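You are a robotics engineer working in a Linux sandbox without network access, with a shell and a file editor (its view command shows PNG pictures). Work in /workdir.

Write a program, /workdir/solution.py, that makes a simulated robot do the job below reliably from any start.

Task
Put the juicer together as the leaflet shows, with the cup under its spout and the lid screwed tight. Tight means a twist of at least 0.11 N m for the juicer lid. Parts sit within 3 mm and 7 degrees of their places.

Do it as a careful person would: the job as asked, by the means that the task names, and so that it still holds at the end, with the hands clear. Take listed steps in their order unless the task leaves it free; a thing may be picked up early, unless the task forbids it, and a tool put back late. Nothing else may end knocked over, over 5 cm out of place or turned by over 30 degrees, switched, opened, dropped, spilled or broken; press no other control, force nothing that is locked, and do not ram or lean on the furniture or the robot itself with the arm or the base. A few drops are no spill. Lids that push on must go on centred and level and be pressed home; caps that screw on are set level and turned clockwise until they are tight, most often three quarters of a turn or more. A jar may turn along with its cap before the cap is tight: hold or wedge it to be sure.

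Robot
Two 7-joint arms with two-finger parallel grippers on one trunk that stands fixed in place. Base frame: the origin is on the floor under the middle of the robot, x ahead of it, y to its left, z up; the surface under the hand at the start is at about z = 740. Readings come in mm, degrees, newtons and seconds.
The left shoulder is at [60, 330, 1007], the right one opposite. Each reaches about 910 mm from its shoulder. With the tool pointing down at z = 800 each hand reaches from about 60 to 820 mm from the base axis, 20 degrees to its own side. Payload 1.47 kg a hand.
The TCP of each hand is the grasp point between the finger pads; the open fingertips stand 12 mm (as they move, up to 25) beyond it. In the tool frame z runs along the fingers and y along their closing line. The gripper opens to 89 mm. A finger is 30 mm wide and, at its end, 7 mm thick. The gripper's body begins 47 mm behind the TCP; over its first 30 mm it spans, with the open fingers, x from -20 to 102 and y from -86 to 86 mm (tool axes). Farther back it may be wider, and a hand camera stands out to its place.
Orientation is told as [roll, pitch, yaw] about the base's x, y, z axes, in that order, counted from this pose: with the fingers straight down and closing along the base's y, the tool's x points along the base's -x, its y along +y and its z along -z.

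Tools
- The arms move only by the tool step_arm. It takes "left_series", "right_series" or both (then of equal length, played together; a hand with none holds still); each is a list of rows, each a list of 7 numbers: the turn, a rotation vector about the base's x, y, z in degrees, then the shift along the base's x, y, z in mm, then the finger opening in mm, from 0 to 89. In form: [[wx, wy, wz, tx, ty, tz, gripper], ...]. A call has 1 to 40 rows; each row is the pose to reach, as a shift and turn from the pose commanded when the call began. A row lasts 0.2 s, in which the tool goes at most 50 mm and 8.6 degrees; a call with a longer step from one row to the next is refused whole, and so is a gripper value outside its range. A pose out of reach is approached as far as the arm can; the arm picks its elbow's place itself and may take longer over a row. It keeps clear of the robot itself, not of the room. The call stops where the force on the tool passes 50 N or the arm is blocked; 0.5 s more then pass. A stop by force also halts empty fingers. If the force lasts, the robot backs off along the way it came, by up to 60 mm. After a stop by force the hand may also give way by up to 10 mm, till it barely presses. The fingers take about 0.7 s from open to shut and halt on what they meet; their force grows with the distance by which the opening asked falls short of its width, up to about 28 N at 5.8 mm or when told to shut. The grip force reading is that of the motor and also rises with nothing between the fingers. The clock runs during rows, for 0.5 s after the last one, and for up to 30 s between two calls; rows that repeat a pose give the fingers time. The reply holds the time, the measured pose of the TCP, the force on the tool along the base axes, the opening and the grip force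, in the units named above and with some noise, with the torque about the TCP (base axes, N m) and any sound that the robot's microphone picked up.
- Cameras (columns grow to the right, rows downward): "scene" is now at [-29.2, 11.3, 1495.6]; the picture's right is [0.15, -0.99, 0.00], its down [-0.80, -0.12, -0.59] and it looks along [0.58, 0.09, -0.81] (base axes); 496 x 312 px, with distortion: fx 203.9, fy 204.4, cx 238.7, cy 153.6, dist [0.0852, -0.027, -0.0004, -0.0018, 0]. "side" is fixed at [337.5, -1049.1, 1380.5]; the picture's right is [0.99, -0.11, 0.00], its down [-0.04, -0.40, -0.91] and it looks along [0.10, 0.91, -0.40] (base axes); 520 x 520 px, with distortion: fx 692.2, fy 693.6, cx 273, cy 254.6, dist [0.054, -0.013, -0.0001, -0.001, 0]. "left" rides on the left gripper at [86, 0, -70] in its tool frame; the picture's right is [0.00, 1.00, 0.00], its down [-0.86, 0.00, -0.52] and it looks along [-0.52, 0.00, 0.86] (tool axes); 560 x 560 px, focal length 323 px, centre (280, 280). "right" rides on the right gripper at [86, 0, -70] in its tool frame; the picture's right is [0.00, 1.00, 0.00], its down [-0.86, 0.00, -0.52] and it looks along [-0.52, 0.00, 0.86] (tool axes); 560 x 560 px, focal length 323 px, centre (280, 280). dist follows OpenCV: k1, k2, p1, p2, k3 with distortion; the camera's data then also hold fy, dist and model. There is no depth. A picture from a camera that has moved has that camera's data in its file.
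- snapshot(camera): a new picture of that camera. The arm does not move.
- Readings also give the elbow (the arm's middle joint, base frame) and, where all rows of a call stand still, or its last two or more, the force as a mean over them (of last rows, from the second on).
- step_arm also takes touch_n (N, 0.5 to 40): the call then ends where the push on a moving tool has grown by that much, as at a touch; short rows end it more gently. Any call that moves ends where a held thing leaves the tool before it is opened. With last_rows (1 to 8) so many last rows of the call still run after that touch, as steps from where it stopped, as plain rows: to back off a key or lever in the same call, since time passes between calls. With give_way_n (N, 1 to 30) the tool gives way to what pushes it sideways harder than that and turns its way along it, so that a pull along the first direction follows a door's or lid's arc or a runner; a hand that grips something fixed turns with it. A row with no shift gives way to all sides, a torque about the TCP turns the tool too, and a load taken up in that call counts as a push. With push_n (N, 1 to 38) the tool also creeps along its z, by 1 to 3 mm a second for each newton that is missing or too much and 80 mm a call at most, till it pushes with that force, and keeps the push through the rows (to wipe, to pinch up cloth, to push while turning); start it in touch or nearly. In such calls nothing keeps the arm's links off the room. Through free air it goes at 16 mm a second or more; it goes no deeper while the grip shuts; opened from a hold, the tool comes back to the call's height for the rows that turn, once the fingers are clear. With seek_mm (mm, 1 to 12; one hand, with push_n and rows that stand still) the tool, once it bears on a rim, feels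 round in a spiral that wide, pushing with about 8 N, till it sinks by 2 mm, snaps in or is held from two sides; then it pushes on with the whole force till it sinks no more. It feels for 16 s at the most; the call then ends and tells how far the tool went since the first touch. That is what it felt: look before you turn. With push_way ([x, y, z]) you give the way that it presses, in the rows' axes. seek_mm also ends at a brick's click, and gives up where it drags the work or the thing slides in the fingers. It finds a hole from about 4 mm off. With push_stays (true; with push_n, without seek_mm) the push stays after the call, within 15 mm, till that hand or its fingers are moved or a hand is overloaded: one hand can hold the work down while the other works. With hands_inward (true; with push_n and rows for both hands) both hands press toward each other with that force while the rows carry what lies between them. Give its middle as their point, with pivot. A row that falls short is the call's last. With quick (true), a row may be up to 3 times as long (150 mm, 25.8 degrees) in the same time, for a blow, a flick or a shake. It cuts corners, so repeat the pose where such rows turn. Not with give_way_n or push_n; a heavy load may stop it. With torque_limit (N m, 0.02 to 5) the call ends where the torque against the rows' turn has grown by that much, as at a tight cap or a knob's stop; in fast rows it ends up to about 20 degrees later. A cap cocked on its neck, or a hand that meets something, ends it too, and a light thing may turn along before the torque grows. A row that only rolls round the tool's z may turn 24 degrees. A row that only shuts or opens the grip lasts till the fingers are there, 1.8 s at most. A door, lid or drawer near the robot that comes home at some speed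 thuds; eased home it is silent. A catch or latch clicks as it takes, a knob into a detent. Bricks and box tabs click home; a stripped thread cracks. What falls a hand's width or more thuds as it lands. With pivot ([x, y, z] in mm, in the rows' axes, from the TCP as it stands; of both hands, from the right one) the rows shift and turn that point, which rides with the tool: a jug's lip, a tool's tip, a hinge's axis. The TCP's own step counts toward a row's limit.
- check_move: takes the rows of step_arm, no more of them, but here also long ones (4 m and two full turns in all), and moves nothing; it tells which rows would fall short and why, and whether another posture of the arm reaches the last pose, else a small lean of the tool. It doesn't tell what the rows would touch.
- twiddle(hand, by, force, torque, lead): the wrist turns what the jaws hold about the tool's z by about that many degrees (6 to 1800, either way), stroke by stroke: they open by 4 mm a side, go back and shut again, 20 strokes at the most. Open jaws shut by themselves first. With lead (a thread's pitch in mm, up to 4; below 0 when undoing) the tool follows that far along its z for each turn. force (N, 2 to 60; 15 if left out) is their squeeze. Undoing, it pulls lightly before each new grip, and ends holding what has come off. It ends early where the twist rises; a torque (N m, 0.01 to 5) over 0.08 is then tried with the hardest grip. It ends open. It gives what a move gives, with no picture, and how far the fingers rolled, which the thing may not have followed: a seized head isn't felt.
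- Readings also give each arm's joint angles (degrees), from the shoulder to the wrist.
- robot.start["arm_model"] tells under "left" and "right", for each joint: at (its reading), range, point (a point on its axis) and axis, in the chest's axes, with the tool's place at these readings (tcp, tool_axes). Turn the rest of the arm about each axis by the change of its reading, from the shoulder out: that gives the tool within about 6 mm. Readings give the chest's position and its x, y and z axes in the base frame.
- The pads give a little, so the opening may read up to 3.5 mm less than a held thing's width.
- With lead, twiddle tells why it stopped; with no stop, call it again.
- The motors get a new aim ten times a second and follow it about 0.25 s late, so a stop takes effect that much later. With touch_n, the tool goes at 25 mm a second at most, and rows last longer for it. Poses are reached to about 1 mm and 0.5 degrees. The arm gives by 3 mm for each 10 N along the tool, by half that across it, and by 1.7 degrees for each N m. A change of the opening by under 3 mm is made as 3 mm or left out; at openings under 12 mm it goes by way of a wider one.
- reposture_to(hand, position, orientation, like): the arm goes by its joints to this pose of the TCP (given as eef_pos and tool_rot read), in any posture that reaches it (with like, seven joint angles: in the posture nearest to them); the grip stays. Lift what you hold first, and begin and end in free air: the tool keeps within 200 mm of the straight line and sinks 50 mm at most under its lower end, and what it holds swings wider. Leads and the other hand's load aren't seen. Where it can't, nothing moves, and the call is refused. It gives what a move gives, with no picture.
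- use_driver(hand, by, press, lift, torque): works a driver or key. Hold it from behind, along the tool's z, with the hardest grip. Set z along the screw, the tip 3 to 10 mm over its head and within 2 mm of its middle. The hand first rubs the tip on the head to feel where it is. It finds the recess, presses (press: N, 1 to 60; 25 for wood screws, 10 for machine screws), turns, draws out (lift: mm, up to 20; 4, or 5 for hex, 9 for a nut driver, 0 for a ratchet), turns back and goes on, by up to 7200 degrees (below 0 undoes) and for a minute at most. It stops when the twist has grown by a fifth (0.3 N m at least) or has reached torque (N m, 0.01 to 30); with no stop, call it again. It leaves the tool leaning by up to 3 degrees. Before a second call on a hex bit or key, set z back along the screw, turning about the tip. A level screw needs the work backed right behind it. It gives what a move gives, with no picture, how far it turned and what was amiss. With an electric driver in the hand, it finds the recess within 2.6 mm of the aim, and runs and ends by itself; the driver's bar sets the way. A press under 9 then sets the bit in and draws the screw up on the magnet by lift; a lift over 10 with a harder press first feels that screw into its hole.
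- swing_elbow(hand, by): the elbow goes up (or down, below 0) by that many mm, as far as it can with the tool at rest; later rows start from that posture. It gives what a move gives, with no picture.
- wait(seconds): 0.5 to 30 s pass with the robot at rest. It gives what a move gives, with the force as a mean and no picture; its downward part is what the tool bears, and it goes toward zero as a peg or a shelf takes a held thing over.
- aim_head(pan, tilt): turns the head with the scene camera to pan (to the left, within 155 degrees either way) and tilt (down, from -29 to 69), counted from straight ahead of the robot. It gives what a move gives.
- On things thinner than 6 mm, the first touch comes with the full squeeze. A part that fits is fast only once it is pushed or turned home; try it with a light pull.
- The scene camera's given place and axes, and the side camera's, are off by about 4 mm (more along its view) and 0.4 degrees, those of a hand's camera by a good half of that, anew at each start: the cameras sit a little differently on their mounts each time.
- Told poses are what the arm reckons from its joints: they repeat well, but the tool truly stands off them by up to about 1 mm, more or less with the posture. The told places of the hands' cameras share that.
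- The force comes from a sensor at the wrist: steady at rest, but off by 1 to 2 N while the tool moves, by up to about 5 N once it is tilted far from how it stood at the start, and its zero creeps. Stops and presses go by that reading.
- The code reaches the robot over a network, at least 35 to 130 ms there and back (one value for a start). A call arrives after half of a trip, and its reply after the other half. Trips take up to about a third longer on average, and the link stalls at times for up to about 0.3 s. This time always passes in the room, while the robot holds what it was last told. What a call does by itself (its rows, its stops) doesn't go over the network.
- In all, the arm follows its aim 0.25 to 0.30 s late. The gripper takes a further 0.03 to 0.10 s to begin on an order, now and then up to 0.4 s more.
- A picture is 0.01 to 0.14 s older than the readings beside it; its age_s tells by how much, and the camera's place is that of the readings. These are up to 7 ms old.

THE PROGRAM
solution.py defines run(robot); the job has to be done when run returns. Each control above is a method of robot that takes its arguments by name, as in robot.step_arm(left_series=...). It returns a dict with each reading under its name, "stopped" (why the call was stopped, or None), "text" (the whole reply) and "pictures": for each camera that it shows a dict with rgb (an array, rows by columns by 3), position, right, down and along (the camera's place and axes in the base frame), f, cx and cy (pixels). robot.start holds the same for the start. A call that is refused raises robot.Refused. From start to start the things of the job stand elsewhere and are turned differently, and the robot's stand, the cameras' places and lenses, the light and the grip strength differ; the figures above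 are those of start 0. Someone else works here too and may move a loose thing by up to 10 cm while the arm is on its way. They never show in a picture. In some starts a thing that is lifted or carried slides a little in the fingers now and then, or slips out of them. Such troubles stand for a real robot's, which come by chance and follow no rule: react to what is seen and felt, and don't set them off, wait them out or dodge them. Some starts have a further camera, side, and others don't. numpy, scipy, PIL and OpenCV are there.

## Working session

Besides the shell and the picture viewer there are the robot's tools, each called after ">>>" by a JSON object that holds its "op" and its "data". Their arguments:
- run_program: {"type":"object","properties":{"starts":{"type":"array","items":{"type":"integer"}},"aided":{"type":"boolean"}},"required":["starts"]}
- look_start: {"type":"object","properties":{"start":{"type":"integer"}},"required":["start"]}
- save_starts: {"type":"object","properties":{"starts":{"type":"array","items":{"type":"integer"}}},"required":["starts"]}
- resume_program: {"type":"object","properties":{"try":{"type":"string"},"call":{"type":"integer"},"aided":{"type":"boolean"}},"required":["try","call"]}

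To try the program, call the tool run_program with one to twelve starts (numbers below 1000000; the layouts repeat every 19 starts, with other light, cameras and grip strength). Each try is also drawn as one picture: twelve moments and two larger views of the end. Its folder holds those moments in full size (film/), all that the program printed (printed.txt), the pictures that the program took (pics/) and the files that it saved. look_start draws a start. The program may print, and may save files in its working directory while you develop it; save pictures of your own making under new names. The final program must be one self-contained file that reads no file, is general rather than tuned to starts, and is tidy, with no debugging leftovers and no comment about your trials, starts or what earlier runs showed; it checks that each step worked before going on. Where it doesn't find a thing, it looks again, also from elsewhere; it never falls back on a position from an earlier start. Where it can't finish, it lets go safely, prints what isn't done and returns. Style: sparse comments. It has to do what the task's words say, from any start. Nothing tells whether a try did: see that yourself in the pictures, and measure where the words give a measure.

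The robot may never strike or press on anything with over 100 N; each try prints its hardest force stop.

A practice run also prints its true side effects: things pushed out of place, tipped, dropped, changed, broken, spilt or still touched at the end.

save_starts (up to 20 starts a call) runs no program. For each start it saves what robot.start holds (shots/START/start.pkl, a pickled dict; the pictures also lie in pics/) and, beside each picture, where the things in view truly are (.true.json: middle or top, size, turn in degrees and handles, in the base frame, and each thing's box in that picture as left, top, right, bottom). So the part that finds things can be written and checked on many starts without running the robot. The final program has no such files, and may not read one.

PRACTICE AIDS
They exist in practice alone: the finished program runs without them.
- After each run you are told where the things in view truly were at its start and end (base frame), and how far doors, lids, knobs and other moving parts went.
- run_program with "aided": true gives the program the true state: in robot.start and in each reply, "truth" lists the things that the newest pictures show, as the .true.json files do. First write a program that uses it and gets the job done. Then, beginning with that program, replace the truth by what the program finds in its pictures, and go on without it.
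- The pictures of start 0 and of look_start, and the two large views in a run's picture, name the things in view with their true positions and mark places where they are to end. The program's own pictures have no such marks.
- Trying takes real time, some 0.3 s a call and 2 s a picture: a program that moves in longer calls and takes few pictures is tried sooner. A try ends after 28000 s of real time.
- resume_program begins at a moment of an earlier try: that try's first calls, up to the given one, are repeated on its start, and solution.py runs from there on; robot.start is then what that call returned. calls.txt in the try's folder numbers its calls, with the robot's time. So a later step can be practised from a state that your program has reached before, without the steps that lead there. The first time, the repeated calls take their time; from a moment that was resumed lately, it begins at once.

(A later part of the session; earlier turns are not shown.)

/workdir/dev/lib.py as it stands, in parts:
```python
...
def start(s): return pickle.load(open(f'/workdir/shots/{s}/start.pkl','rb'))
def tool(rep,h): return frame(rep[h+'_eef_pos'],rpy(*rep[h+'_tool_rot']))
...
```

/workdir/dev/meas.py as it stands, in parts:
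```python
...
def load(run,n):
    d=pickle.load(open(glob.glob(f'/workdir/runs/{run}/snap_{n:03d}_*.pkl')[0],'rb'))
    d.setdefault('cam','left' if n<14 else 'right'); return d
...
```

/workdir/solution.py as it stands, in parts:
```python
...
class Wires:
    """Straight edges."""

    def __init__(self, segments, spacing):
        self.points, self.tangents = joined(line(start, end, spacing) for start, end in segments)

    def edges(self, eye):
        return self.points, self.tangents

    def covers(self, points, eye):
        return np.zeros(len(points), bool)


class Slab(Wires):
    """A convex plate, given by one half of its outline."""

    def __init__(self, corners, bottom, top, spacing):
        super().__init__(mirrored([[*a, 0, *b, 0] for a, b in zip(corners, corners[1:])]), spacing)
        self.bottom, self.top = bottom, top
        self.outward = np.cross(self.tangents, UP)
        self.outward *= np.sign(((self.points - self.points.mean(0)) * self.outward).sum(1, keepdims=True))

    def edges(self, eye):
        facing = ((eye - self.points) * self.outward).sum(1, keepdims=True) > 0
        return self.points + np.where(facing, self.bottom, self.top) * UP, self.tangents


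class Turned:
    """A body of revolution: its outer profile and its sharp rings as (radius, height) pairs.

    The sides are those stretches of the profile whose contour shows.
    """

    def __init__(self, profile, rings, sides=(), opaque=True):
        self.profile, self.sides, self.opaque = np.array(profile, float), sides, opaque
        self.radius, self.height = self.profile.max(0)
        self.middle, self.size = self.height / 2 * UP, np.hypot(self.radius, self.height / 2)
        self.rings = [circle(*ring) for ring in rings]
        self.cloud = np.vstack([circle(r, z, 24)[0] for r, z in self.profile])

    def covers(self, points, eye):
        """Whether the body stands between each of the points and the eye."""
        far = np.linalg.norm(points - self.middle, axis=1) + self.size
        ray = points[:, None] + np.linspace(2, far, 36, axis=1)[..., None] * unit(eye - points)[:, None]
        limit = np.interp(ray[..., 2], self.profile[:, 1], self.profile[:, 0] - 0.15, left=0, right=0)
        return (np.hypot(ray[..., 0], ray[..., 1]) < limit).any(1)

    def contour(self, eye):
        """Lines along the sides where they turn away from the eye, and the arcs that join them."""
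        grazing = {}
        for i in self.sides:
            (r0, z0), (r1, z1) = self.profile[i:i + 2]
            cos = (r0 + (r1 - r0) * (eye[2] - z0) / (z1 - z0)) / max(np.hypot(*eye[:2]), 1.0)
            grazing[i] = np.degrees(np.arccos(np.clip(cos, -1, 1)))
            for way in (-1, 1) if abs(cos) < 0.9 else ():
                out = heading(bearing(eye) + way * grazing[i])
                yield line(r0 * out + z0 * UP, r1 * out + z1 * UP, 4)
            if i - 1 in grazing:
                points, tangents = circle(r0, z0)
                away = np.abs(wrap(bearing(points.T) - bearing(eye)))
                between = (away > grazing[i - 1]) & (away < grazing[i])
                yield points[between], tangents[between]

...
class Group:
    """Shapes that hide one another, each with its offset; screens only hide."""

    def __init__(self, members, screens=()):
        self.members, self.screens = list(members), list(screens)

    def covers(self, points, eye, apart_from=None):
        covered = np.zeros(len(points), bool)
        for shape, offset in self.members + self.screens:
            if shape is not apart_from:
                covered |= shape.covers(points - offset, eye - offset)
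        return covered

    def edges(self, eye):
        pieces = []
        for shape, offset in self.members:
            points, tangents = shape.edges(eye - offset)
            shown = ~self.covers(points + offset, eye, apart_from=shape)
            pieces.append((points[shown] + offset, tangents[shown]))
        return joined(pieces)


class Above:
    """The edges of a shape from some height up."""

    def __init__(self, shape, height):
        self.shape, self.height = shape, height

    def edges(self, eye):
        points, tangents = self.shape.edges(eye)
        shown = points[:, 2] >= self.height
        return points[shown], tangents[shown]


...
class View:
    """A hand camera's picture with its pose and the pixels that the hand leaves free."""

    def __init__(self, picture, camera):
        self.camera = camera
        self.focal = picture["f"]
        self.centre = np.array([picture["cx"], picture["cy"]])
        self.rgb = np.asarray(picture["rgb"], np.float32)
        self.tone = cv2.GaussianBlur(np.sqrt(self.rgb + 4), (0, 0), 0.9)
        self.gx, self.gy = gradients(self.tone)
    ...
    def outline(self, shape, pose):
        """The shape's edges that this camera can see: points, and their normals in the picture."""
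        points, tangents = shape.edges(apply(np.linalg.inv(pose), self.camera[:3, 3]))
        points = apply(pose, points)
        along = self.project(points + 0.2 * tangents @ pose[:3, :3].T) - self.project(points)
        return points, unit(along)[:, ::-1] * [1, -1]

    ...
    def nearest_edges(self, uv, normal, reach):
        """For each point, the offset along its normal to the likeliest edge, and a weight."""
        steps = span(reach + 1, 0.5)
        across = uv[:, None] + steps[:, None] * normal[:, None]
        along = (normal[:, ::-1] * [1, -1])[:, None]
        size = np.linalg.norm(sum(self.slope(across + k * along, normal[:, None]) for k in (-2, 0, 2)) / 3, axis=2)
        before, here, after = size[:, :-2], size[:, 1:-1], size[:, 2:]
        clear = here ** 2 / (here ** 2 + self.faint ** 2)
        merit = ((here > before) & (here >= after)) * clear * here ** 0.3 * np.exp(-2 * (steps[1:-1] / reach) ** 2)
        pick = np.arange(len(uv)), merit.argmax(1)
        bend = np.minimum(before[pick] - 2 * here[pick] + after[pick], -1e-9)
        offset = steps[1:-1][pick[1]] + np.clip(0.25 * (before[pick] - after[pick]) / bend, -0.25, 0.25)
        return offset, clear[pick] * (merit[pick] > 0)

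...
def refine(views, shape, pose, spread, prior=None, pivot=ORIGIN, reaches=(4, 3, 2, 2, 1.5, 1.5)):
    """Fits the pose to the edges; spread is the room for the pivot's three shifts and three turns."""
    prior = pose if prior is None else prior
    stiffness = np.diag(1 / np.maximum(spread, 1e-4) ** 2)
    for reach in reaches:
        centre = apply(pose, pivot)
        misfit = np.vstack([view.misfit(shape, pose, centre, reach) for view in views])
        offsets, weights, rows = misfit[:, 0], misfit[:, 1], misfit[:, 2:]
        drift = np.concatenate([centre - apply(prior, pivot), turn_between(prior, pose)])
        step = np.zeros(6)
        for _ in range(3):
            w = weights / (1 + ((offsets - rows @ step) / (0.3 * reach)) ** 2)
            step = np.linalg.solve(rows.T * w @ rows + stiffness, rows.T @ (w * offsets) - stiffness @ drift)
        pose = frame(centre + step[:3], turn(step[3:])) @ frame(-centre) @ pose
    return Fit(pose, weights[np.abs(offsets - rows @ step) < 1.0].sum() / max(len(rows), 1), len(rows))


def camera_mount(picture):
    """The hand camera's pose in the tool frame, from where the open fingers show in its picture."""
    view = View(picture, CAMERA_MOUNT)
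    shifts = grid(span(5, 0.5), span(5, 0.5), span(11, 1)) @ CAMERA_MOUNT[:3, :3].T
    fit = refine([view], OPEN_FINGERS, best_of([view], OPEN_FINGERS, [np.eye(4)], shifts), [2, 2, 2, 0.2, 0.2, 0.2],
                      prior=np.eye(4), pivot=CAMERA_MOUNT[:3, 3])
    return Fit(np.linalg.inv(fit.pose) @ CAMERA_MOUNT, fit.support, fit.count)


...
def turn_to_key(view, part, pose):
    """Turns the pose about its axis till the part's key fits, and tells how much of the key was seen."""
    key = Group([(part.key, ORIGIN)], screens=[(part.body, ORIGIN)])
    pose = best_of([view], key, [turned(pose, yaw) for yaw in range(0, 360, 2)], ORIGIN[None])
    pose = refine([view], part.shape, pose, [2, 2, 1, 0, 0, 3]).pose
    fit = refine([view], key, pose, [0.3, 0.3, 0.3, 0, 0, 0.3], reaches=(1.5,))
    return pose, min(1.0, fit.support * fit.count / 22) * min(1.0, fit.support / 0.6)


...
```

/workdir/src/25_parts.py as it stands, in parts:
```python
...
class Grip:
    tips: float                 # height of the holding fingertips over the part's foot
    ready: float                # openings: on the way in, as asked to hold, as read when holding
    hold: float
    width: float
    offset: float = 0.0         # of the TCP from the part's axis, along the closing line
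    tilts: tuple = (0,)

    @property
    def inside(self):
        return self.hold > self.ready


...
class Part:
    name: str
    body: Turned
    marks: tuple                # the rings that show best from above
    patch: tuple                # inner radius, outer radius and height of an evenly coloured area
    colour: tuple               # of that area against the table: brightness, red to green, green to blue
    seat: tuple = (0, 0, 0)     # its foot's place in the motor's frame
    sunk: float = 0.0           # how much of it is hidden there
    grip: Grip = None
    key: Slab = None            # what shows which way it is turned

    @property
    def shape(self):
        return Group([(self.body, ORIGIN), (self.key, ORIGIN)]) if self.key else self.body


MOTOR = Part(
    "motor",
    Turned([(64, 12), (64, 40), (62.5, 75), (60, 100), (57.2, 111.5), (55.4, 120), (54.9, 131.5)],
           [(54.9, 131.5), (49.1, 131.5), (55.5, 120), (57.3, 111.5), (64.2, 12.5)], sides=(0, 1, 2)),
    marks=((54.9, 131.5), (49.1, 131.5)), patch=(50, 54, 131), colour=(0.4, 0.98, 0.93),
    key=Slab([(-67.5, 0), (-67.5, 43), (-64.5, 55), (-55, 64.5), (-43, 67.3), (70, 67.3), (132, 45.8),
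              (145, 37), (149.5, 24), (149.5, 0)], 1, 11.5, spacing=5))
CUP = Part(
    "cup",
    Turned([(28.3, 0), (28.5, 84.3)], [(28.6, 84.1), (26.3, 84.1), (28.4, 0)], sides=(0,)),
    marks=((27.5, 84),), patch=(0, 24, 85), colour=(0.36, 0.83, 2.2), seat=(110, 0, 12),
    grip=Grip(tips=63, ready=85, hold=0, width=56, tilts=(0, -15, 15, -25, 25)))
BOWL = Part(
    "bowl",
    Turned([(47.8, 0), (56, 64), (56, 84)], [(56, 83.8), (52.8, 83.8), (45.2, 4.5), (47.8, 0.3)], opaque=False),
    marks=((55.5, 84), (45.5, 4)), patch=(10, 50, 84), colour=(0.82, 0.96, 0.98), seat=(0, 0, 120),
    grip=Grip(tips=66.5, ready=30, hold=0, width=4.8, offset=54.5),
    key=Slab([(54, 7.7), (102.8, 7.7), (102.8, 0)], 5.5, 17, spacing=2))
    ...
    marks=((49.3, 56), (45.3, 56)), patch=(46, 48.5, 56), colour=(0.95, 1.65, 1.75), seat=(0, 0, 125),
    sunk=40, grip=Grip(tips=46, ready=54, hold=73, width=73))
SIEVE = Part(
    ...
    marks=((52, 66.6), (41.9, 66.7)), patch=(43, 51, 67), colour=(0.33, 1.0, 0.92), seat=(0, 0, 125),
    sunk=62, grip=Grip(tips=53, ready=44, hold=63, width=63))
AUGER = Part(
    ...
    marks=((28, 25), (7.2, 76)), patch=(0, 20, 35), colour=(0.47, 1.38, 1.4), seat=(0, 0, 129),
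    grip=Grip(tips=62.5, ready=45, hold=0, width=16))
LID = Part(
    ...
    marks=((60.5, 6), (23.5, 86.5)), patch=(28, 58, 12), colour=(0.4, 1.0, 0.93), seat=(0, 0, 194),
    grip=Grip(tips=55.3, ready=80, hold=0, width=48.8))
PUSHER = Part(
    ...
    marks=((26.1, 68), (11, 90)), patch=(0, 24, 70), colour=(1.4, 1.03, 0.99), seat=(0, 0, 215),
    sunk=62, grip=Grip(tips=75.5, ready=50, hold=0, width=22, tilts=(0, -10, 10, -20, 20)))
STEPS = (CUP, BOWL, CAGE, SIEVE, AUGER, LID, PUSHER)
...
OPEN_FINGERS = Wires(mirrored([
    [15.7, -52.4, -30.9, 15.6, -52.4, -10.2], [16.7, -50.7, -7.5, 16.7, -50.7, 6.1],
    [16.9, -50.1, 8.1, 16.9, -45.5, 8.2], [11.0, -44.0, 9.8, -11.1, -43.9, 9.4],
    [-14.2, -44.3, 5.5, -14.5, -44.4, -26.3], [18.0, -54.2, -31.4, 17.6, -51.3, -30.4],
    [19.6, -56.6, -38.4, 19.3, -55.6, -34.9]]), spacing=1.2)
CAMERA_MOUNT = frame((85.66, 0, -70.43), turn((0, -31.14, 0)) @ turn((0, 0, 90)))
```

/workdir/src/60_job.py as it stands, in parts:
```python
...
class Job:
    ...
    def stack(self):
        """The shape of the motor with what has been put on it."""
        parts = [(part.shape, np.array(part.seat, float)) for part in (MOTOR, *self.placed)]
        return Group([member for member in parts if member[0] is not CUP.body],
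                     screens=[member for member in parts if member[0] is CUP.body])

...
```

```bash
cd /workdir && cp -r src /tmp/src_022 && grep -h -o "rolled[^;.]*" runs/02[02]_start*/log.txt | sort | uniq -c | head -20; grep -h twiddle runs/022_start8/log.txt | cut -c1-600
cat > src/10_head.py <<'P'
"""Assembles the slow juicer in the leaflet's order: cup, bowl, cage, sieve, auger, lid, pusher.

Lengths are in mm, angles in degrees, poses are 4 x 4 matrices in the base frame.
"""
from dataclasses import dataclass, replace

import cv2
import numpy as np
from scipy.spatial.transform import Rotation

TABLE = 740.0
HANDS = ("left", "right")
ORIGIN = np.zeros(3)
UP = np.array([0.0, 0.0, 1.0])
TOOL_DOWN = np.diag([-1.0, 1.0, -1.0])


class Trouble(Exception):
    """A step that did not work."""


# ---------------------------------------------------------------- vectors and poses

def sin(angle):
    return np.sin(np.radians(angle))


def cos(angle):
    return np.cos(np.radians(angle))


def acos(ratio):
    return np.degrees(np.arccos(np.clip(ratio, -1, 1)))


def atan(y, x):
    return np.degrees(np.arctan2(y, x))


def wrap(angle):
    return (angle + 180.0) % 360.0 - 180.0


def dot(a, b):
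    return (a * b).sum(-1)


def length(vector):
    return np.linalg.norm(vector, axis=-1)


def unit(vector):
    return vector / (length(vector)[..., None] + 1e-9)


def across(vector, axis):
    return unit(vector - dot(vector, axis)[..., None] * axis)


def heading(angle):
    return np.stack([cos(angle), sin(angle), np.zeros_like(angle)], -1)


def bearing(vector):
    return atan(vector[..., 1], vector[..., 0])


def frame(position=ORIGIN, axes=np.eye(3)):
    pose = np.eye(4)
    pose[:3, :3], pose[:3, 3] = axes, position
    return pose


def turn(vector):
    return Rotation.from_rotvec(vector, degrees=True).as_matrix()


def turn_between(start, end):
    return Rotation.from_matrix(end[:3, :3] @ start[:3, :3].T).as_rotvec(degrees=True)


def turn_about(point, vector):
    return frame(point, turn(vector)) @ frame(-point)


def upright(position, yaw=0.0):
    return frame(position, turn(yaw * UP))


def shifted(pose, by):
    pose = np.array(pose)
    pose[..., :3, 3] += by
    return pose


def at_height(pose, z):
    pose = np.array(pose)
    pose[..., 2, 3] = z
    return pose


def apply(pose, points):
    moved = np.asarray(points, float) @ np.swapaxes(pose[..., :3, :3], -1, -2)
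    return moved + (pose[:3, 3] if pose.ndim == 2 else pose[..., None, :3, 3])


def inverse(pose):
    return np.linalg.inv(pose)


def lean(pose):
    """The angle between the pose's z axis and the vertical."""
    return acos(pose[..., 2, 2])


def apart(a, b):
    return length(a[:2, 3] - b[:2, 3])


def grid(*axes):
    return np.stack(np.meshgrid(*axes, indexing="ij"), -1).reshape(-1, len(axes)).astype(float)


def span(half, step):
    n = int(round(half / step))
    return np.arange(-n, n + 1) * step
P
cat > src/20_shapes.py <<'P'
# ---------------------------------------------------------------- shapes
# A shape gives the edges that show from an eye in its own frame, as points and their tangents.

def mirrored(segments):
    segments = np.reshape(segments, (-1, 2, 3))
    return np.vstack([segments, segments * [1, -1, 1]])


def circle(radius, z, count=None):
    angles = np.linspace(0, 360, count or int(16 + 1.2 * radius), endpoint=False)
    return radius * heading(angles) + z * UP, heading(angles + 90)


def line(start, end, spacing):
    count = max(2, int(length(end - start) / spacing))
    return np.linspace(start, end, 2 * count + 1)[1::2], np.tile(unit(end - start), (count, 1))


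def joined(pieces):
    return tuple(np.vstack(column) for column in zip(*pieces))


class Wires:
    """Straight edges."""

    def __init__(self, segments, spacing):
        self.points, self.tangents = joined(line(start, end, spacing) for start, end in segments)

    def edges(self, eye):
        return self.points, self.tangents

    def covers(self, points, eye):
        return np.zeros(len(points), bool)


class Slab(Wires):
    """A convex plate, given by one half of its outline."""

    def __init__(self, corners, bottom, top, spacing):
        super().__init__(mirrored([[*a, 0, *b, 0] for a, b in zip(corners, corners[1:])]), spacing)
        self.bottom, self.top = bottom, top
        self.outward = np.cross(self.tangents, UP)
        self.outward *= np.sign(dot(self.points - self.points.mean(0), self.outward))[:, None]

    def edges(self, eye):
        facing = dot(eye - self.points, self.outward)[:, None] > 0
        return self.points + np.where(facing, self.bottom, self.top) * UP, self.tangents


class Turned:
    """A body of revolution: its outer profile and its sharp rings as (radius, height) pairs.

    The sides are those stretches of the profile whose contour shows.
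    """

    def __init__(self, profile, rings, sides=(), opaque=True):
        self.profile, self.sides, self.opaque = np.array(profile, float), sides, opaque
        self.radius, self.height = self.profile.max(0)
        self.middle, self.size = self.height / 2 * UP, np.hypot(self.radius, self.height / 2)
        self.rings = [circle(*ring) for ring in rings]
        self.cloud = np.vstack([circle(r, z, 24)[0] for r, z in self.profile])

    def covers(self, points, eye):
        """Whether the body stands between each of the points and the eye."""
        steps = np.linspace(2, length(points - self.middle) + self.size, 36, axis=1)
        rays = points[:, None] + steps[..., None] * unit(eye - points)[:, None]
        limit = np.interp(rays[..., 2], self.profile[:, 1], self.profile[:, 0] - 0.15, left=0, right=0)
        return (length(rays[..., :2]) < limit).any(1)

    def contour(self, eye):
        """Lines along the sides where they turn away from the eye, and the arcs that join them."""
        grazing = {}
        for i in self.sides:
            (r0, z0), (r1, z1) = self.profile[i:i + 2]
            grazing[i] = acos((r0 + (r1 - r0) * (eye[2] - z0) / (z1 - z0)) / max(length(eye[:2]), 1.0))
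            for way in (-1, 1) if 25 < grazing[i] < 155 else ():
                out = heading(bearing(eye) + way * grazing[i])
                yield line(r0 * out + z0 * UP, r1 * out + z1 * UP, 4)
            if i - 1 in grazing:
                points, tangents = circle(r0, z0)
                away = np.abs(wrap(bearing(points) - bearing(eye)))
                between = (away > grazing[i - 1]) & (away < grazing[i])
                yield points[between], tangents[between]

    def edges(self, eye):
        points, tangents = joined([*self.rings, *self.contour(eye)])
        shown = ~self.covers(points, eye) if self.opaque else slice(None)
        return points[shown], tangents[shown]


class Group:
    """Shapes that hide one another, each with its offset; screens only hide."""

    def __init__(self, members, screens=()):
        self.members, self.screens = list(members), list(screens)

    def covers(self, points, eye, apart_from=None):
        covered = np.zeros(len(points), bool)
        for shape, offset in self.members + self.screens:
            if shape is not apart_from:
                covered |= shape.covers(points - offset, eye - offset)
        return covered

    def edges(self, eye):
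        pieces = []
        for shape, offset in self.members:
            points, tangents = shape.edges(eye - offset)
            shown = ~self.covers(points + offset, eye, apart_from=shape)
            pieces.append((points[shown] + offset, tangents[shown]))
        return joined(pieces)


class Above:
    """The edges of a shape from some height up."""

    def __init__(self, shape, height):
        self.shape, self.height = shape, height

    def edges(self, eye):
        points, tangents = self.shape.edges(eye)
        shown = points[:, 2] >= self.height
        return points[shown], tangents[shown]
P
python - <<'P'
s=open('/workdir/src/25_parts.py').read()
s=s.replace('''    tilts: tuple = (0,)

''','''    tilts: tuple = (0,)         # of the tool against the part's axis
    slack: float = 0.0          # the lean at which the part is let go, to right itself

''')
s=s.replace('''    grip: Grip = None
    key:''','''    rests: tuple = ()           # the leans at which it lies when it has fallen over
    grip: Grip = None
    side_grip: Grip = None      # for standing it up, where the usual grip won't do
    key:''')
s=s.replace('''if self.key else self.body

''','''if self.key else self.body

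    @property
    def top(self):
        return Above(self.shape, self.sunk)

    def middle(self, pose):
        return apply(pose, self.body.middle)

    def resting(self, pose, floor=TABLE):
        return shifted(pose, (floor - apply(pose, self.body.cloud)[:, 2].min()) * UP)

    def on_table(self, pose):
        return pose[2, 3] < self.resting(pose)[2, 3] + 5

''')
s=s.replace('''seat=(110, 0, 12),
    grip=''','''seat=(110, 0, 12),
    rests=(90,), grip=''')
s=s.replace('''seat=(0, 0, 120),
    grip=''','''seat=(0, 0, 120),
    rests=(83,), grip=''')
s=s.replace("sunk=40, grip=","sunk=40, rests=(81,), grip=").replace("sunk=62, grip=Grip(tips=53","sunk=62, rests=(69,), grip=Grip(tips=53").replace("sunk=62, grip=Grip(tips=75.5","sunk=62, rests=(85,), grip=Grip(tips=75.5")
s=s.replace("    grip=Grip(tips=62.5, ready=45, hold=0, width=16))","""    rests=(80, 100, 118), grip=Grip(tips=62.5, ready=45, hold=0, width=16),
    side_grip=Grip(tips=13, ready=85, hold=0, width=54, tilts=(-90, -80, -70, 70, 80, 90), slack=20))""")
s=s.replace("    grip=Grip(tips=55.3","    rests=(116,), grip=Grip(tips=55.3")
open('/workdir/src/25_parts.py','w').write(s)
P
cat > src/30_vision.py <<'P'
# ---------------------------------------------------------------- fitting shapes to pictures

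def sample(image, uv):
    flat = uv.reshape(-1, 2).astype(np.float32)
    count = len(flat)
    flat = np.resize(flat, (count // 1024 + 1, 1024, 2))
    values = cv2.remap(image, flat, None, cv2.INTER_LINEAR)
    return values.reshape(-1, *image.shape[2:])[:count].reshape(uv.shape[:-1] + image.shape[2:])


def gradients(image):
    return cv2.Sobel(image, cv2.CV_32F, 1, 0, scale=0.125), cv2.Sobel(image, cv2.CV_32F, 0, 1, scale=0.125)


def grain(gx, gy, faint):
    """The direction across edges as the cosine and sine of its doubled angle, fading out on plain ground."""
    xx, yy, xy = dot(gx, gx), dot(gy, gy), dot(gx, gy)
    return np.dstack([xx - yy, 2 * xy]) / (xx + yy + faint ** 2)[..., None]


@dataclass
class Fit:
    pose: np.ndarray
    support: float              # the share of the edge points in view that lie on an edge
    count: int                  # edge points in view


class View:
    """A hand camera's picture with its pose and the pixels that the hand leaves free."""

    def __init__(self, picture, camera):
        self.camera, self.eye = camera, camera[:3, 3]
        self.focal = picture["f"]
        self.centre = np.array([picture["cx"], picture["cy"]])
        self.rgb = np.asarray(picture["rgb"], np.float32)
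        self.tone = cv2.GaussianBlur(np.sqrt(self.rgb + 4), (0, 0), 0.9)
        self.gx, self.gy = gradients(self.tone)
        self.faint = 3 * max(float(np.percentile(np.hypot(length(self.gx), length(self.gy)), 30)), 0.015)
        self.grain = grain(self.gx, self.gy, self.faint)
        self.free = np.zeros(self.rgb.shape[:2], np.float32)
        self.free[4:-4, 4:-4] = 1

    def project(self, points):
        q = (points - self.eye) @ self.camera[:3, :3]
        return self.centre + self.focal * q[..., :2] / np.maximum(q[..., 2:], 1.0)

    def hide(self, points):
        hull = cv2.convexHull(np.clip(self.project(points), -3000, 3000).astype(np.int32))
        cv2.fillConvexPoly(self.free, hull, 0)

    def outline(self, shape, pose):
        """The shape's edges that this camera can see: points, and their normals in the picture."""
        points, tangents = shape.edges(apply(inverse(pose), self.eye))
        points = apply(pose, points)
        along = unit(self.project(points + 0.2 * tangents @ pose[:3, :3].T) - self.project(points))
        return points, along[:, ::-1] * [1, -1]

    def slope(self, uv, normal):
        return sample(self.gx, uv) * normal[..., :1] + sample(self.gy, uv) * normal[..., 1:]

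    def nearest_edges(self, uv, normal, reach):
        """For each point, the offset along its normal to the likeliest edge, and a weight."""
        steps = span(reach + 1, 0.5)
        scan = uv[:, None] + steps[:, None] * normal[:, None]
        along = (normal[:, ::-1] * [1, -1])[:, None]
        size = length(sum(self.slope(scan + k * along, normal[:, None]) for k in (-2, 0, 2)) / 3)
        before, here, after = size[:, :-2], size[:, 1:-1], size[:, 2:]
        clear = here ** 2 / (here ** 2 + self.faint ** 2)
        merit = ((here > before) & (here >= after)) * clear * here ** 0.3 * np.exp(-2 * (steps[1:-1] / reach) ** 2)
        pick = np.arange(len(uv)), merit.argmax(1)
        bend = np.minimum(before[pick] - 2 * here[pick] + after[pick], -1e-9)
        offset = steps[1:-1][pick[1]] + np.clip(0.25 * (before[pick] - after[pick]) / bend, -0.25, 0.25)
        return offset, clear[pick] * (merit[pick] > 0) * (sample(self.free, uv) > 0.99)

    def best_of(self, shape, poses, shifts, blur=0.0):
        """The pose and shift at which the picture's edges run along the shape's best."""
        field = np.dstack([self.grain * self.free[..., None], self.free])
        if blur:
            field = cv2.GaussianBlur(field, (0, 0), blur * self.focal / length(poses[0][:3, 3] - self.eye))
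        scores = []
        for pose in poses:
            points, normal = self.outline(shape, pose)
            stride = max(1, len(points) // (70 if blur else 130))
            x, y = normal[::stride].T
            seen = sample(field, self.project(points[::stride] + shifts[:, None]))
            scores.append((seen[..., 0] @ (x * x - y * y) + seen[..., 1] @ (2 * x * y)) / (seen[..., 2].sum(1) + 20))
        i, j = np.unravel_index(np.argmax(scores), (len(poses), len(shifts)))
        return shifted(poses[i], shifts[j])

    def refine(self, shape, pose, spread, prior=None, pivot=ORIGIN, reaches=(4, 3, 2, 2, 1.5, 1.5)):
        """Fits the pose to the edges; spread is the room for the pivot's three shifts and three turns."""
        prior = pose if prior is None else prior
        stiffness = np.diag(1 / np.maximum(spread, 1e-4) ** 2)
        for reach in reaches:
            centre = apply(pose, pivot)
            points, normal = self.outline(shape, pose)
            uv = self.project(points)
            offsets, weights = self.nearest_edges(uv, normal, reach)
            pull = np.stack([dot(self.project(points + 0.1 * e) - uv, normal) / 0.1 for e in np.eye(3)], 1)
            rows = np.hstack([pull, np.radians(np.cross(points - centre, pull))])
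            drift = np.concatenate([centre - apply(prior, pivot), turn_between(prior, pose)])
            step = np.zeros(6)
            for _ in range(3):
                w = weights / (1 + ((offsets - rows @ step) / (0.3 * reach)) ** 2)
                step = np.linalg.solve(rows.T * w @ rows + stiffness, rows.T @ (w * offsets) - stiffness @ drift)
            pose = shifted(turn_about(centre, step[3:]) @ pose, step[:3])
        count = int((sample(self.free, uv) > 0.99).sum())
        return Fit(pose, float(weights[np.abs(offsets - rows @ step) < 1.0].sum() / max(count, 1)), count)

    def likeness(self, points, colour):
        """How near the picture comes to the colour at the points, from 0 to 1."""
        uv = self.project(points)
        rgb = (sample(self.rgb, uv) + 2) / (np.median(self.rgb[::4, ::4][self.free[::4, ::4] > 0], axis=0) + 2)
        seen = np.stack([rgb.mean(-1), rgb[..., 0] / rgb[..., 1], rgb[..., 1] / rgb[..., 2]], -1)
        off = np.log(seen / colour) / [0.4, 0.17, 0.25]
        return np.float32(np.exp(-0.5 * dot(off, off))) * sample(self.free, uv)


def camera_mount(picture):
    """The hand camera's pose in the tool frame, from where the open fingers show in its picture."""
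    view = View(picture, CAMERA_MOUNT)
    shifts = grid(span(5, 0.5), span(5, 0.5), span(11, 1)) @ CAMERA_MOUNT[:3, :3].T
    fit = view.refine(OPEN_FINGERS, view.best_of(OPEN_FINGERS, [np.eye(4)], shifts), [2, 2, 2, 0.2, 0.2, 0.2],
                      prior=np.eye(4), pivot=view.eye)
    return replace(fit, pose=inverse(fit.pose) @ CAMERA_MOUNT)
P
cat > src/35_find.py <<'P'
# ---------------------------------------------------------------- finding things

CELL = 2.0
PLACES = grid(np.arange(80, 960, CELL), np.arange(-680, 740, CELL), [TABLE]).reshape(440, -1, 3)


@dataclass
class Sighting:
    part: Part
    pose: np.ndarray
    merit: float                # from 0 to 1
    eye: np.ndarray

    def confirms(self, other):
        """Whether both show the same part in the same pose, from two sides."""
        part = self.part
        return (part is other.part and length(self.eye - other.eye) > 100
                and length(part.middle(self.pose) - part.middle(other.pose)) < 14
                and acos(self.pose[:3, 2] @ other.pose[:3, 2]) < 25)


def gather(field, inner, outer, pattern=np.ones_like):
    """The field's mean on an annulus around each place, weighted by a pattern of the angle."""
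    x, y = np.meshgrid(*[span(outer + 2 * CELL, CELL)] * 2)
    radius = np.hypot(x, y)
    weight = np.exp(-((radius - np.clip(radius, inner, outer)) / CELL) ** 2)
    return cv2.filter2D(field, -1, weight / weight.sum() * pattern(2 * atan(y, x)), borderType=cv2.BORDER_CONSTANT)


def peaks(score, count, spacing, least):
    for _ in range(count):
        place = PLACES.reshape(-1, 3)[score.argmax()]
        if score.max() < least:
            return
        score = score * (length(PLACES - place) > spacing)
        yield place


def turn_to_key(view, part, pose):
    """Turns the pose about its axis till the part's key fits, and tells how much of the key was seen."""
    key = Group([(part.key, ORIGIN)], screens=[(part.body, ORIGIN)])
    pose = view.best_of(key, [pose @ upright(ORIGIN, yaw) for yaw in range(0, 360, 2)], ORIGIN[None])
    pose = view.refine(part.shape, pose, [2, 2, 1, 0, 0, 3]).pose
    fit = view.refine(key, pose, [0.3, 0.3, 0.3, 0, 0, 0.3], reaches=(1.5,))
    return pose, min(1.0, fit.support * fit.count / 22) * min(1.0, fit.support / 0.6)


def sighting(view, part, fit):
    inner, outer, z = part.patch
    patch = np.vstack([circle(radius, z, 24)[0] for radius in np.linspace(inner, outer, 5)[1:]])
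    merit, pose = fit.support * view.likeness(apply(fit.pose, patch), part.colour).mean() ** 0.5, fit.pose
    if part.key and merit > 0.2:
        pose, seen = turn_to_key(view, part, pose)
        merit *= 0.5 + 0.5 * seen
    return Sighting(part, pose, merit, view.eye)


def find_standing(view, part):
    """Sightings of the part upright on the table, from where its rings and its colour show."""
    rings = 0
    for radius, z in part.marks:
        uv = view.project(PLACES + z * UP)
        field = grain(*gradients(sample(view.tone, uv)), view.faint) * sample(view.free, uv)[..., None]
        rings += gather(field[..., 0], radius, radius, cos) + gather(field[..., 1], radius, radius, sin)
    inner, outer, z = part.patch
    colour = gather(view.likeness(PLACES + z * UP, part.colour), inner, outer)
    for place in peaks(np.maximum(rings, 0) / len(part.marks) * colour, count=3, spacing=12, least=0.04):
        pose = view.best_of(part.body, [upright(place)], grid(span(4, 1), span(4, 1), [0]))
        yield sighting(view, part, view.refine(part.body, pose, [3, 3, 1, 0, 0, 0]))


def tipped(part, point, place, leans, step):
    """Poses of the part with that point of its axis at the place, leaning every way."""
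    return [upright(place, yaw) @ frame(axes=turn((0, angle, 0))) @ frame(-point)
            for angle in leans for yaw in (range(0, 360, step) if angle else [0])]


def nudged(part, pose, turns):
    return [turn_about(part.middle(pose), vector) @ pose for vector in turns]


def find_lying(view, part):
    """Sightings of the part on its side, near patches of its colour and size."""
    body = part.body
    colour = view.likeness(PLACES + body.radius * UP, part.colour)
    patches = gather(colour, 0, body.radius) - gather(colour, body.size + 10, body.size + 30)
    for place in peaks(patches, count=4, spacing=body.size, least=0.08):
        poses = [part.resting(pose) for pose in tipped(part, body.middle, place, part.rests, 15)]
        pose = view.best_of(body, poses, grid(span(27, 3), span(27, 3), [0]), blur=1.5)
        pose = view.best_of(body, nudged(part, pose, grid([0], [0], span(9, 3))), grid(span(4, 1), span(4, 1), [0]))
        yield sighting(view, part, view.refine(body, pose, [3, 3, 1, 3, 3, 4], pivot=body.middle))


def find_perched(view, part, seat):
    """A sighting of the part in its seat, or askew on top of it."""
    shape, top = Above(part.body, part.sunk), part.body.height * UP
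    poses = tipped(part, top, apply(seat, top), (0, 12, 24, 36, 48), 30)
    pose = view.best_of(shape, poses, grid(span(56, 4), span(56, 4), np.arange(0, 80, 8)), blur=2.0)
    pose = view.best_of(shape, nudged(part, pose, grid(span(8, 4), span(8, 4), [0])),
                        grid(span(6, 1.5), span(6, 1.5), span(8, 2)), blur=0.7)
    yield sighting(view, part, view.refine(shape, pose, [4, 4, 6, 5, 5, 5], pivot=top))
P
cat > src/40_arm.py <<'P'
# ---------------------------------------------------------------- the arms

SHOULDERS = {"left": np.array([60.0, 330.0, 1007.0]), "right": np.array([60.0, -330.0, 1007.0])}
MIRROR = {"left": 1, "right": -1}
UPPER_ARM, FOREARM = np.array([293.0, 52.5]), np.array([342.5, 77.5])      # along the link, and across it
WRIST_BACK, WRIST_ASIDE, WRIST_RADIUS = 247.0, 76.0, 55.0
STRETCH = 640.0
OPEN = 89.0


def fingertip(gap):
    """How far the fingertips stand beyond the TCP."""
    return np.sqrt(55.0 ** 2 - (gap / 2 - 8.9) ** 2) - 30.0


def hand_blocks(gap):
    """Convex blocks, in the tool frame, that enclose what the hand's camera sees of the hand."""
    half, tip = gap / 2, fingertip(gap)
    finger = grid([-16, 18], [half - 1, half + 8.5], [tip - 46, tip])
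    knuckle = np.vstack([grid([-17, 22], [half - 2, half + 22], [tip - 41]),
                         grid([-17, 22], [half - 10, half + 48], [-50])])
    body = grid([-40, 32], [-90, 90], [-47])
    return [finger, knuckle, finger * [1, -1, 1], knuckle * [1, -1, 1], body]


def hand_points(gap):
    """Points on the outside of the hand and its camera, in the tool frame."""
    half, tip = gap / 2, fingertip(gap)
    side = np.vstack([grid([-15, 0, 15], [half + 8], [tip, tip - 20]),
                      grid([-20, 0, 20], [half + 22], [tip - 44]),
                      grid([-20, 0, 20], [max(half + 42, 56)], [-47])])
    return np.vstack([side, side * [1, -1, 1], grid(span(38, 19), span(44, 22), [-47]),
                      grid([55, 70, 85, 102], span(20, 20), [-54]), grid([108], span(20, 20), [-85]),
                      *(circle(WRIST_RADIUS, z, 12)[0] for z in (-90, -140, -190))])


def withdrawn(tool, by):
    return tool @ frame(-by * UP)


def pointing_down(position, yaw):
    return upright(position, yaw) @ frame(axes=TOOL_DOWN)


class Posture:
    """The arm at a tool pose, or at an array of them, with its elbow over the line from shoulder to wrist."""

    def __init__(self, side, tool):
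        axis = tool[..., :3, 2]
        flange = tool[..., :3, 3] - WRIST_BACK * axis - SHOULDERS[side]
        upper, fore, forearm = length(UPPER_ARM), length(FOREARM), heading(bearing(flange))
        for _ in range(4):
            aside = across(forearm, axis)
            wrist = flange - WRIST_ASIDE * aside
            out, reach, far = heading(bearing(wrist)), length(wrist[..., :2]), length(wrist)
            slope = atan(reach, wrist[..., 2])
            lift = slope - acos((upper ** 2 + far ** 2 - fore ** 2) / (2 * upper * far)) - bearing(UPPER_ARM)
            drop = slope + acos((fore ** 2 + far ** 2 - upper ** 2) / (2 * fore * far)) + bearing(FOREARM)
            forearm = sin(drop)[..., None] * out + cos(drop)[..., None] * UP
        left = np.cross(UP, out)
        self.swing, self.wrist = bearing(wrist), wrist + SHOULDERS[side]
        self.twist = MIRROR[side] * atan(dot(axis, left), dot(axis, np.cross(left, forearm)))
        self.bend = acos(dot(axis, forearm))
        self.roll = MIRROR[side] * atan(dot(aside, tool[..., :3, 1]), dot(aside, tool[..., :3, 0]))
        self.joints = [-MIRROR[side] * self.swing, lift, 0 * lift, drop - lift, self.twist, self.bend, self.roll]
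        spare = STRETCH ** 2 - reach ** 2
        self.headroom = np.where(spare > 0, np.sqrt(np.abs(spare)) - wrist[..., 2], -STRETCH)

    @property
    def easy(self):
        """Whether the wrist stays well off its limits and off the straight position."""
        return (np.abs(self.twist) < 110) & (self.bend > 15) & (self.bend < 140) & (np.abs(self.roll) < 160)


def straight(start, end, step, turn_step=7.5, spin=0.0):
    """Poses from start to end; spin is the part of the turn that is made about the vertical."""
    rest, shift = turn_between(start, upright(ORIGIN, -spin) @ end), (end - start)[:3, 3]
    count = int(max(length(shift) / step, (abs(spin) + length(rest)) / turn_step)) + 1
    return [frame(start[:3, 3] + s * shift, turn(s * spin * UP) @ turn(s * rest) @ start[:3, :3])
            for s in np.linspace(0, 1, count + 1)[1:]]


def crossing(side, start, end, start_roll, step=30.0):
    """Poses from start over to end, turning the way round that keeps the wrist in its range."""
    first, last = Posture(side, start), Posture(side, end)
    spin = wrap(bearing(end[:3, 1]) - bearing(start[:3, 1]))
    spin += 360 * round((MIRROR[side] * (last.roll - start_roll) + wrap(last.swing - first.swing) - spin) / 360)
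    return np.array([start, *straight(start, end, step, spin=spin)])


def lifted(side, way, height):
    """The poses at that height, or as high as the arm gets."""
    way = at_height(way, height)
    return shifted(way, np.minimum(Posture(side, way).headroom, 0)[:, None] * UP)


class Arm:
    """One arm with its gripper and camera."""

    def __init__(self, robot, side, readings):
        self.robot, self.side, self.readings = robot, side, readings
        self.aim = self.pose
        self.opening = OPEN
        self.mount = CAMERA_MOUNT
        self.hold = None
        self.parked = False

    def read(self, name):
        return self.readings[f"{self.side}_{name}"]

    @property
    def pose(self):
        axes = Rotation.from_euler("xyz", self.read("tool_rot"), degrees=True).as_matrix()
        return frame(self.read("eef_pos"), axes @ TOOL_DOWN)

    @property
    def roll(self):
        return self.read("joint angles")[6]

    def headroom(self, tool):
        return float(Posture(self.side, tool).headroom)

    def call(self, control, **arguments):
        try:
            reply = getattr(self.robot, control)(**arguments)
        except self.robot.Refused as refusal:
            raise Trouble(f"{control} was refused: {refusal}") from None
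        self.readings.update(reply)
        if self.hold and "left the tool" in (reply.get("stopped") or ""):
            part, self.hold, self.aim = self.hold.part, None, self.pose
            raise Trouble(f"the {part.name} slipped out of the fingers")
        return reply

    def arrived(self, goal):
        """Takes note of where the last call has left the arm's aim."""
        miss, twist = length((self.pose - goal)[:3, 3]), length(turn_between(self.pose, goal))
        self.aim = goal if miss < 1.5 and twist < 1.2 and not self.readings["stopped"] else self.pose
        return miss < 4 and twist < 3 and not self.readings["stopped"]

    def follow(self, poses, **limits):
        """Goes through the poses, and tells whether it got to the last."""
        self.parked = False
        for first in range(0, len(poses), 20):
            batch = poses[first:first + 20]
            rows = [[*turn_between(self.aim, pose), *(pose - self.aim)[:3, 3], self.opening] for pose in batch]
            self.call("step_arm", **{f"{self.side}_series": np.round(rows, 3).tolist()}, **limits)
            if not self.arrived(batch[-1]):
                return False
        return True

    def move(self, goal, step=30.0):
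        for _ in range(2):
            if self.follow(straight(self.aim, goal, step)):
                return
            if self.readings["stopped"]:
                raise Trouble(f"the {self.side} arm was stopped")
        raise Trouble(f"the {self.side} arm can't reach")

    def feel(self, goal, newtons=5, step=5.0):
        """Goes slowly, and tells whether it got there without a touch."""
        return self.follow(straight(self.aim, goal, step), touch_n=newtons)

    def rise(self, by, step=30.0):
        room = min(by, self.headroom(self.aim))
        if room > 1:
            self.move(shifted(self.aim, room * UP), step)

    def withdraw(self, by, step=30.0):
        goal = withdrawn(self.aim, by)
        self.move(shifted(goal, np.clip(self.headroom(goal), -by, 0) * UP), step)

    def press(self, newtons, **options):
        self.call("step_arm", **{f"{self.side}_series": [[0, 0, 0, 0, 0, 0, self.opening]] * 4},
                  push_n=newtons, push_way=[0, 0, -1], **options)
        self.aim = self.pose

    def twiddle(self, **options):
        reply = self.call("twiddle", hand=self.side, **options)
        self.aim = self.pose
        return reply

    def set_fingers(self, opening):
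        self.opening = float(opening)
        self.follow([self.aim] * 2)

    def raise_elbow(self, goal):
        angles = Rotation.from_matrix(goal[:3, :3] @ TOOL_DOWN).as_euler("xyz", degrees=True)
        self.call("reposture_to", hand=self.side, position=goal[:3, 3].tolist(), orientation=angles.tolist(),
                  like=[float(angle) for angle in Posture(self.side, goal).joints])
        if not self.arrived(goal):
            raise Trouble(f"the {self.side} arm did not get into its posture")

    def cross(self, goal, height):
        """Rises to the height, unless it is higher already, and goes over to above the goal."""
        height = max(height, self.aim[2, 3])
        way = crossing(self.side, at_height(self.aim, height), at_height(goal, height), self.roll,
                       step=30 if self.hold else 36)
        way = lifted(self.side, way, height)
        if way[0, 2, 3] > self.aim[2, 3] + 1:
            self.move(way[0])
        if not self.follow([pose for a, b in zip([self.aim, *way[1:]], way[1:]) for pose in straight(a, b, 45, 8)]):
            if self.readings["stopped"]:
                raise Trouble(f"the {self.side} arm was stopped")
            self.raise_elbow(way[-1])
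        elif abs(self.read("joint angles")[2]) > 20 and not self.hold:
            self.raise_elbow(way[-1])

    def view(self, picture):
        view = View(picture, self.pose @ self.mount)
        for block in hand_blocks(self.read("finger_gap")):
            view.hide(apply(self.pose, block))
        return view

    def picture(self):
        self.call("wait", seconds=0.5)
        return self.call("snapshot", camera=self.side)["pictures"][self.side]

    def look(self):
        return self.view(self.picture())
P
cat > /tmp/t.py <<'P'
import glob,pickle
for f in ['10_head','20_shapes','25_parts','30_vision','35_find','40_arm']: exec(open(f'/workdir/src/{f}.py').read())
st=pickle.load(open('/workdir/shots/0/start.pkl','rb')); m=st['arm_model']
print({k:(v if k!='joints' else len(v)) for k,v in m['left'].items()})
def fk(side,q):
    a=m[side]; T=np.eye(4)
    for j,x in zip(a['joints'],q): T=T@turn_about(np.array(j['point'],float),np.array(j['axis'])*(x-j['at']))
    return shifted(T@frame(a['tcp'],np.array(a['tool_axes']).T),np.array([0,0,1007.1]))
rng=np.random.default_rng(0)
for side in HANDS:
  E=[]
  for i in range(400):
    T=upright((rng.uniform(280,700),rng.uniform(-100,500)*MIRROR[side],rng.uniform(770,1050)),rng.uniform(0,360))@frame(axes=turn((0,rng.uniform(-90,90),0))@TOOL_DOWN)
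    p=Posture(side,T)
    if p.easy and p.headroom>0:
        F=fk(side,p.joints); E.append([length((F-T)[:3,3]),length(turn_between(F,T))])
  print(side,len(E),np.percentile(E,[50,90,100],axis=0).round(1).T)
P
python /tmp/t.py
```

```text
      1 rolled: 221
      1 rolled: 246
      1 rolled: 262
      1 rolled: 263
      1 rolled: 265
      1 rolled: 268
      1 rolled: 269
      1 rolled: 270
      1 rolled: 271
      2 rolled: 272
      1 rolled: 273
      1 rolled: 274
      1 rolled: 276
      4 rolled: 279
      1 rolled: 285
[203 339s]     twiddle r [ 463.4   38.7 1012.3] F [-0.1, -1.0, 0.0] j [ 31.  14.  13.  93.  -3.  74. -22.] ['fingers rolled: 263.0', 'strokes: 4', 'stopped: the twist at the wrist rose to the torque asked for']
{'at': [75.81, -40.37, -44.11, 126.31, -26.87, 85.56, -138.38], 'range': [[-175.0, 175.0], [-116.0, 118.0], [-175.0, 175.0], [-3.0, 181.0], [-175.0, 175.0], [-95.0, 178.0], [-175.0, 175.0]], 'point': [[60.0, 330.0, 0.0], [60.0, 330.0, 0.0], [13.5, 514.0, 223.2], [56.0, 495.1, 247.7], [338.6, 291.1, 290.4], [338.6, 291.1, 290.4], [395.5, 240.6, 193.5]], 'axis': [[0.0, 0.0, -1.0], [0.9695, 0.2451, 0.0], [0.1587, -0.6279, -0.7619], [0.5662, 0.6901, -0.4508], [-0.7458, 0.6618, 0.0764], [0.6637, 0.748, -0.0002], [-0.0006, 0.0009, 1.0]], 'slides': [False, False, False, False, False, False, False], 'tcp': [395.6, 240.5, 43.7], 'tool_axes': [[-1.0, -0.0006, -0.0006], [-0.0006, 1.0, -0.0009], [0.0006, -0.0009, -1.0]]}Traceback (most recent call last):
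  File "/tmp/t.py", line 16, in <module>
    F=fk(side,p.joints); E.append([length((F-T)[:3,3]),length(turn_between(F,T))])
  File "/tmp/t.py", line 7, in fk
    for j,x in zip(a['joints'],q): T=T@turn_about(np.array(j['point'],float),np.array(j['axis'])*(x-j['at']))
                   ~^^^^^^^^^^
KeyError: 'joints'
```

```bash
cd /workdir && sed -i "s/^print({k.*//; s/for j,x in zip(a\['joints'\],q): T=T@turn_about(np.array(j\['point'\],float),np.array(j\['axis'\])\*(x-j\['at'\]))/for p,ax,at,x in zip(a['point'],a['axis'],a['at'],q): T=T@turn_about(np.array(p,float),np.array(ax)*(x-at))/" /tmp/t.py && python /tmp/t.py; sed -i 's/self.twist = MIRROR/self.twist = -MIRROR/' src/40_arm.py; python /tmp/t.py
```

```text
left 277 [[180.5 430.4 498.8]
 [ 60.4 148.1 179.4]]
right 283 [[148.1 407.6 500.5]
 [ 54.3 145.5 179.9]]
left 277 [[ 0.4  1.6 22. ]
 [ 0.2  1.2 15.6]]
right 283 [[4.000e-01 1.100e+00 1.519e+02]
 [1.000e-01 7.000e-01 1.796e+02]]
```

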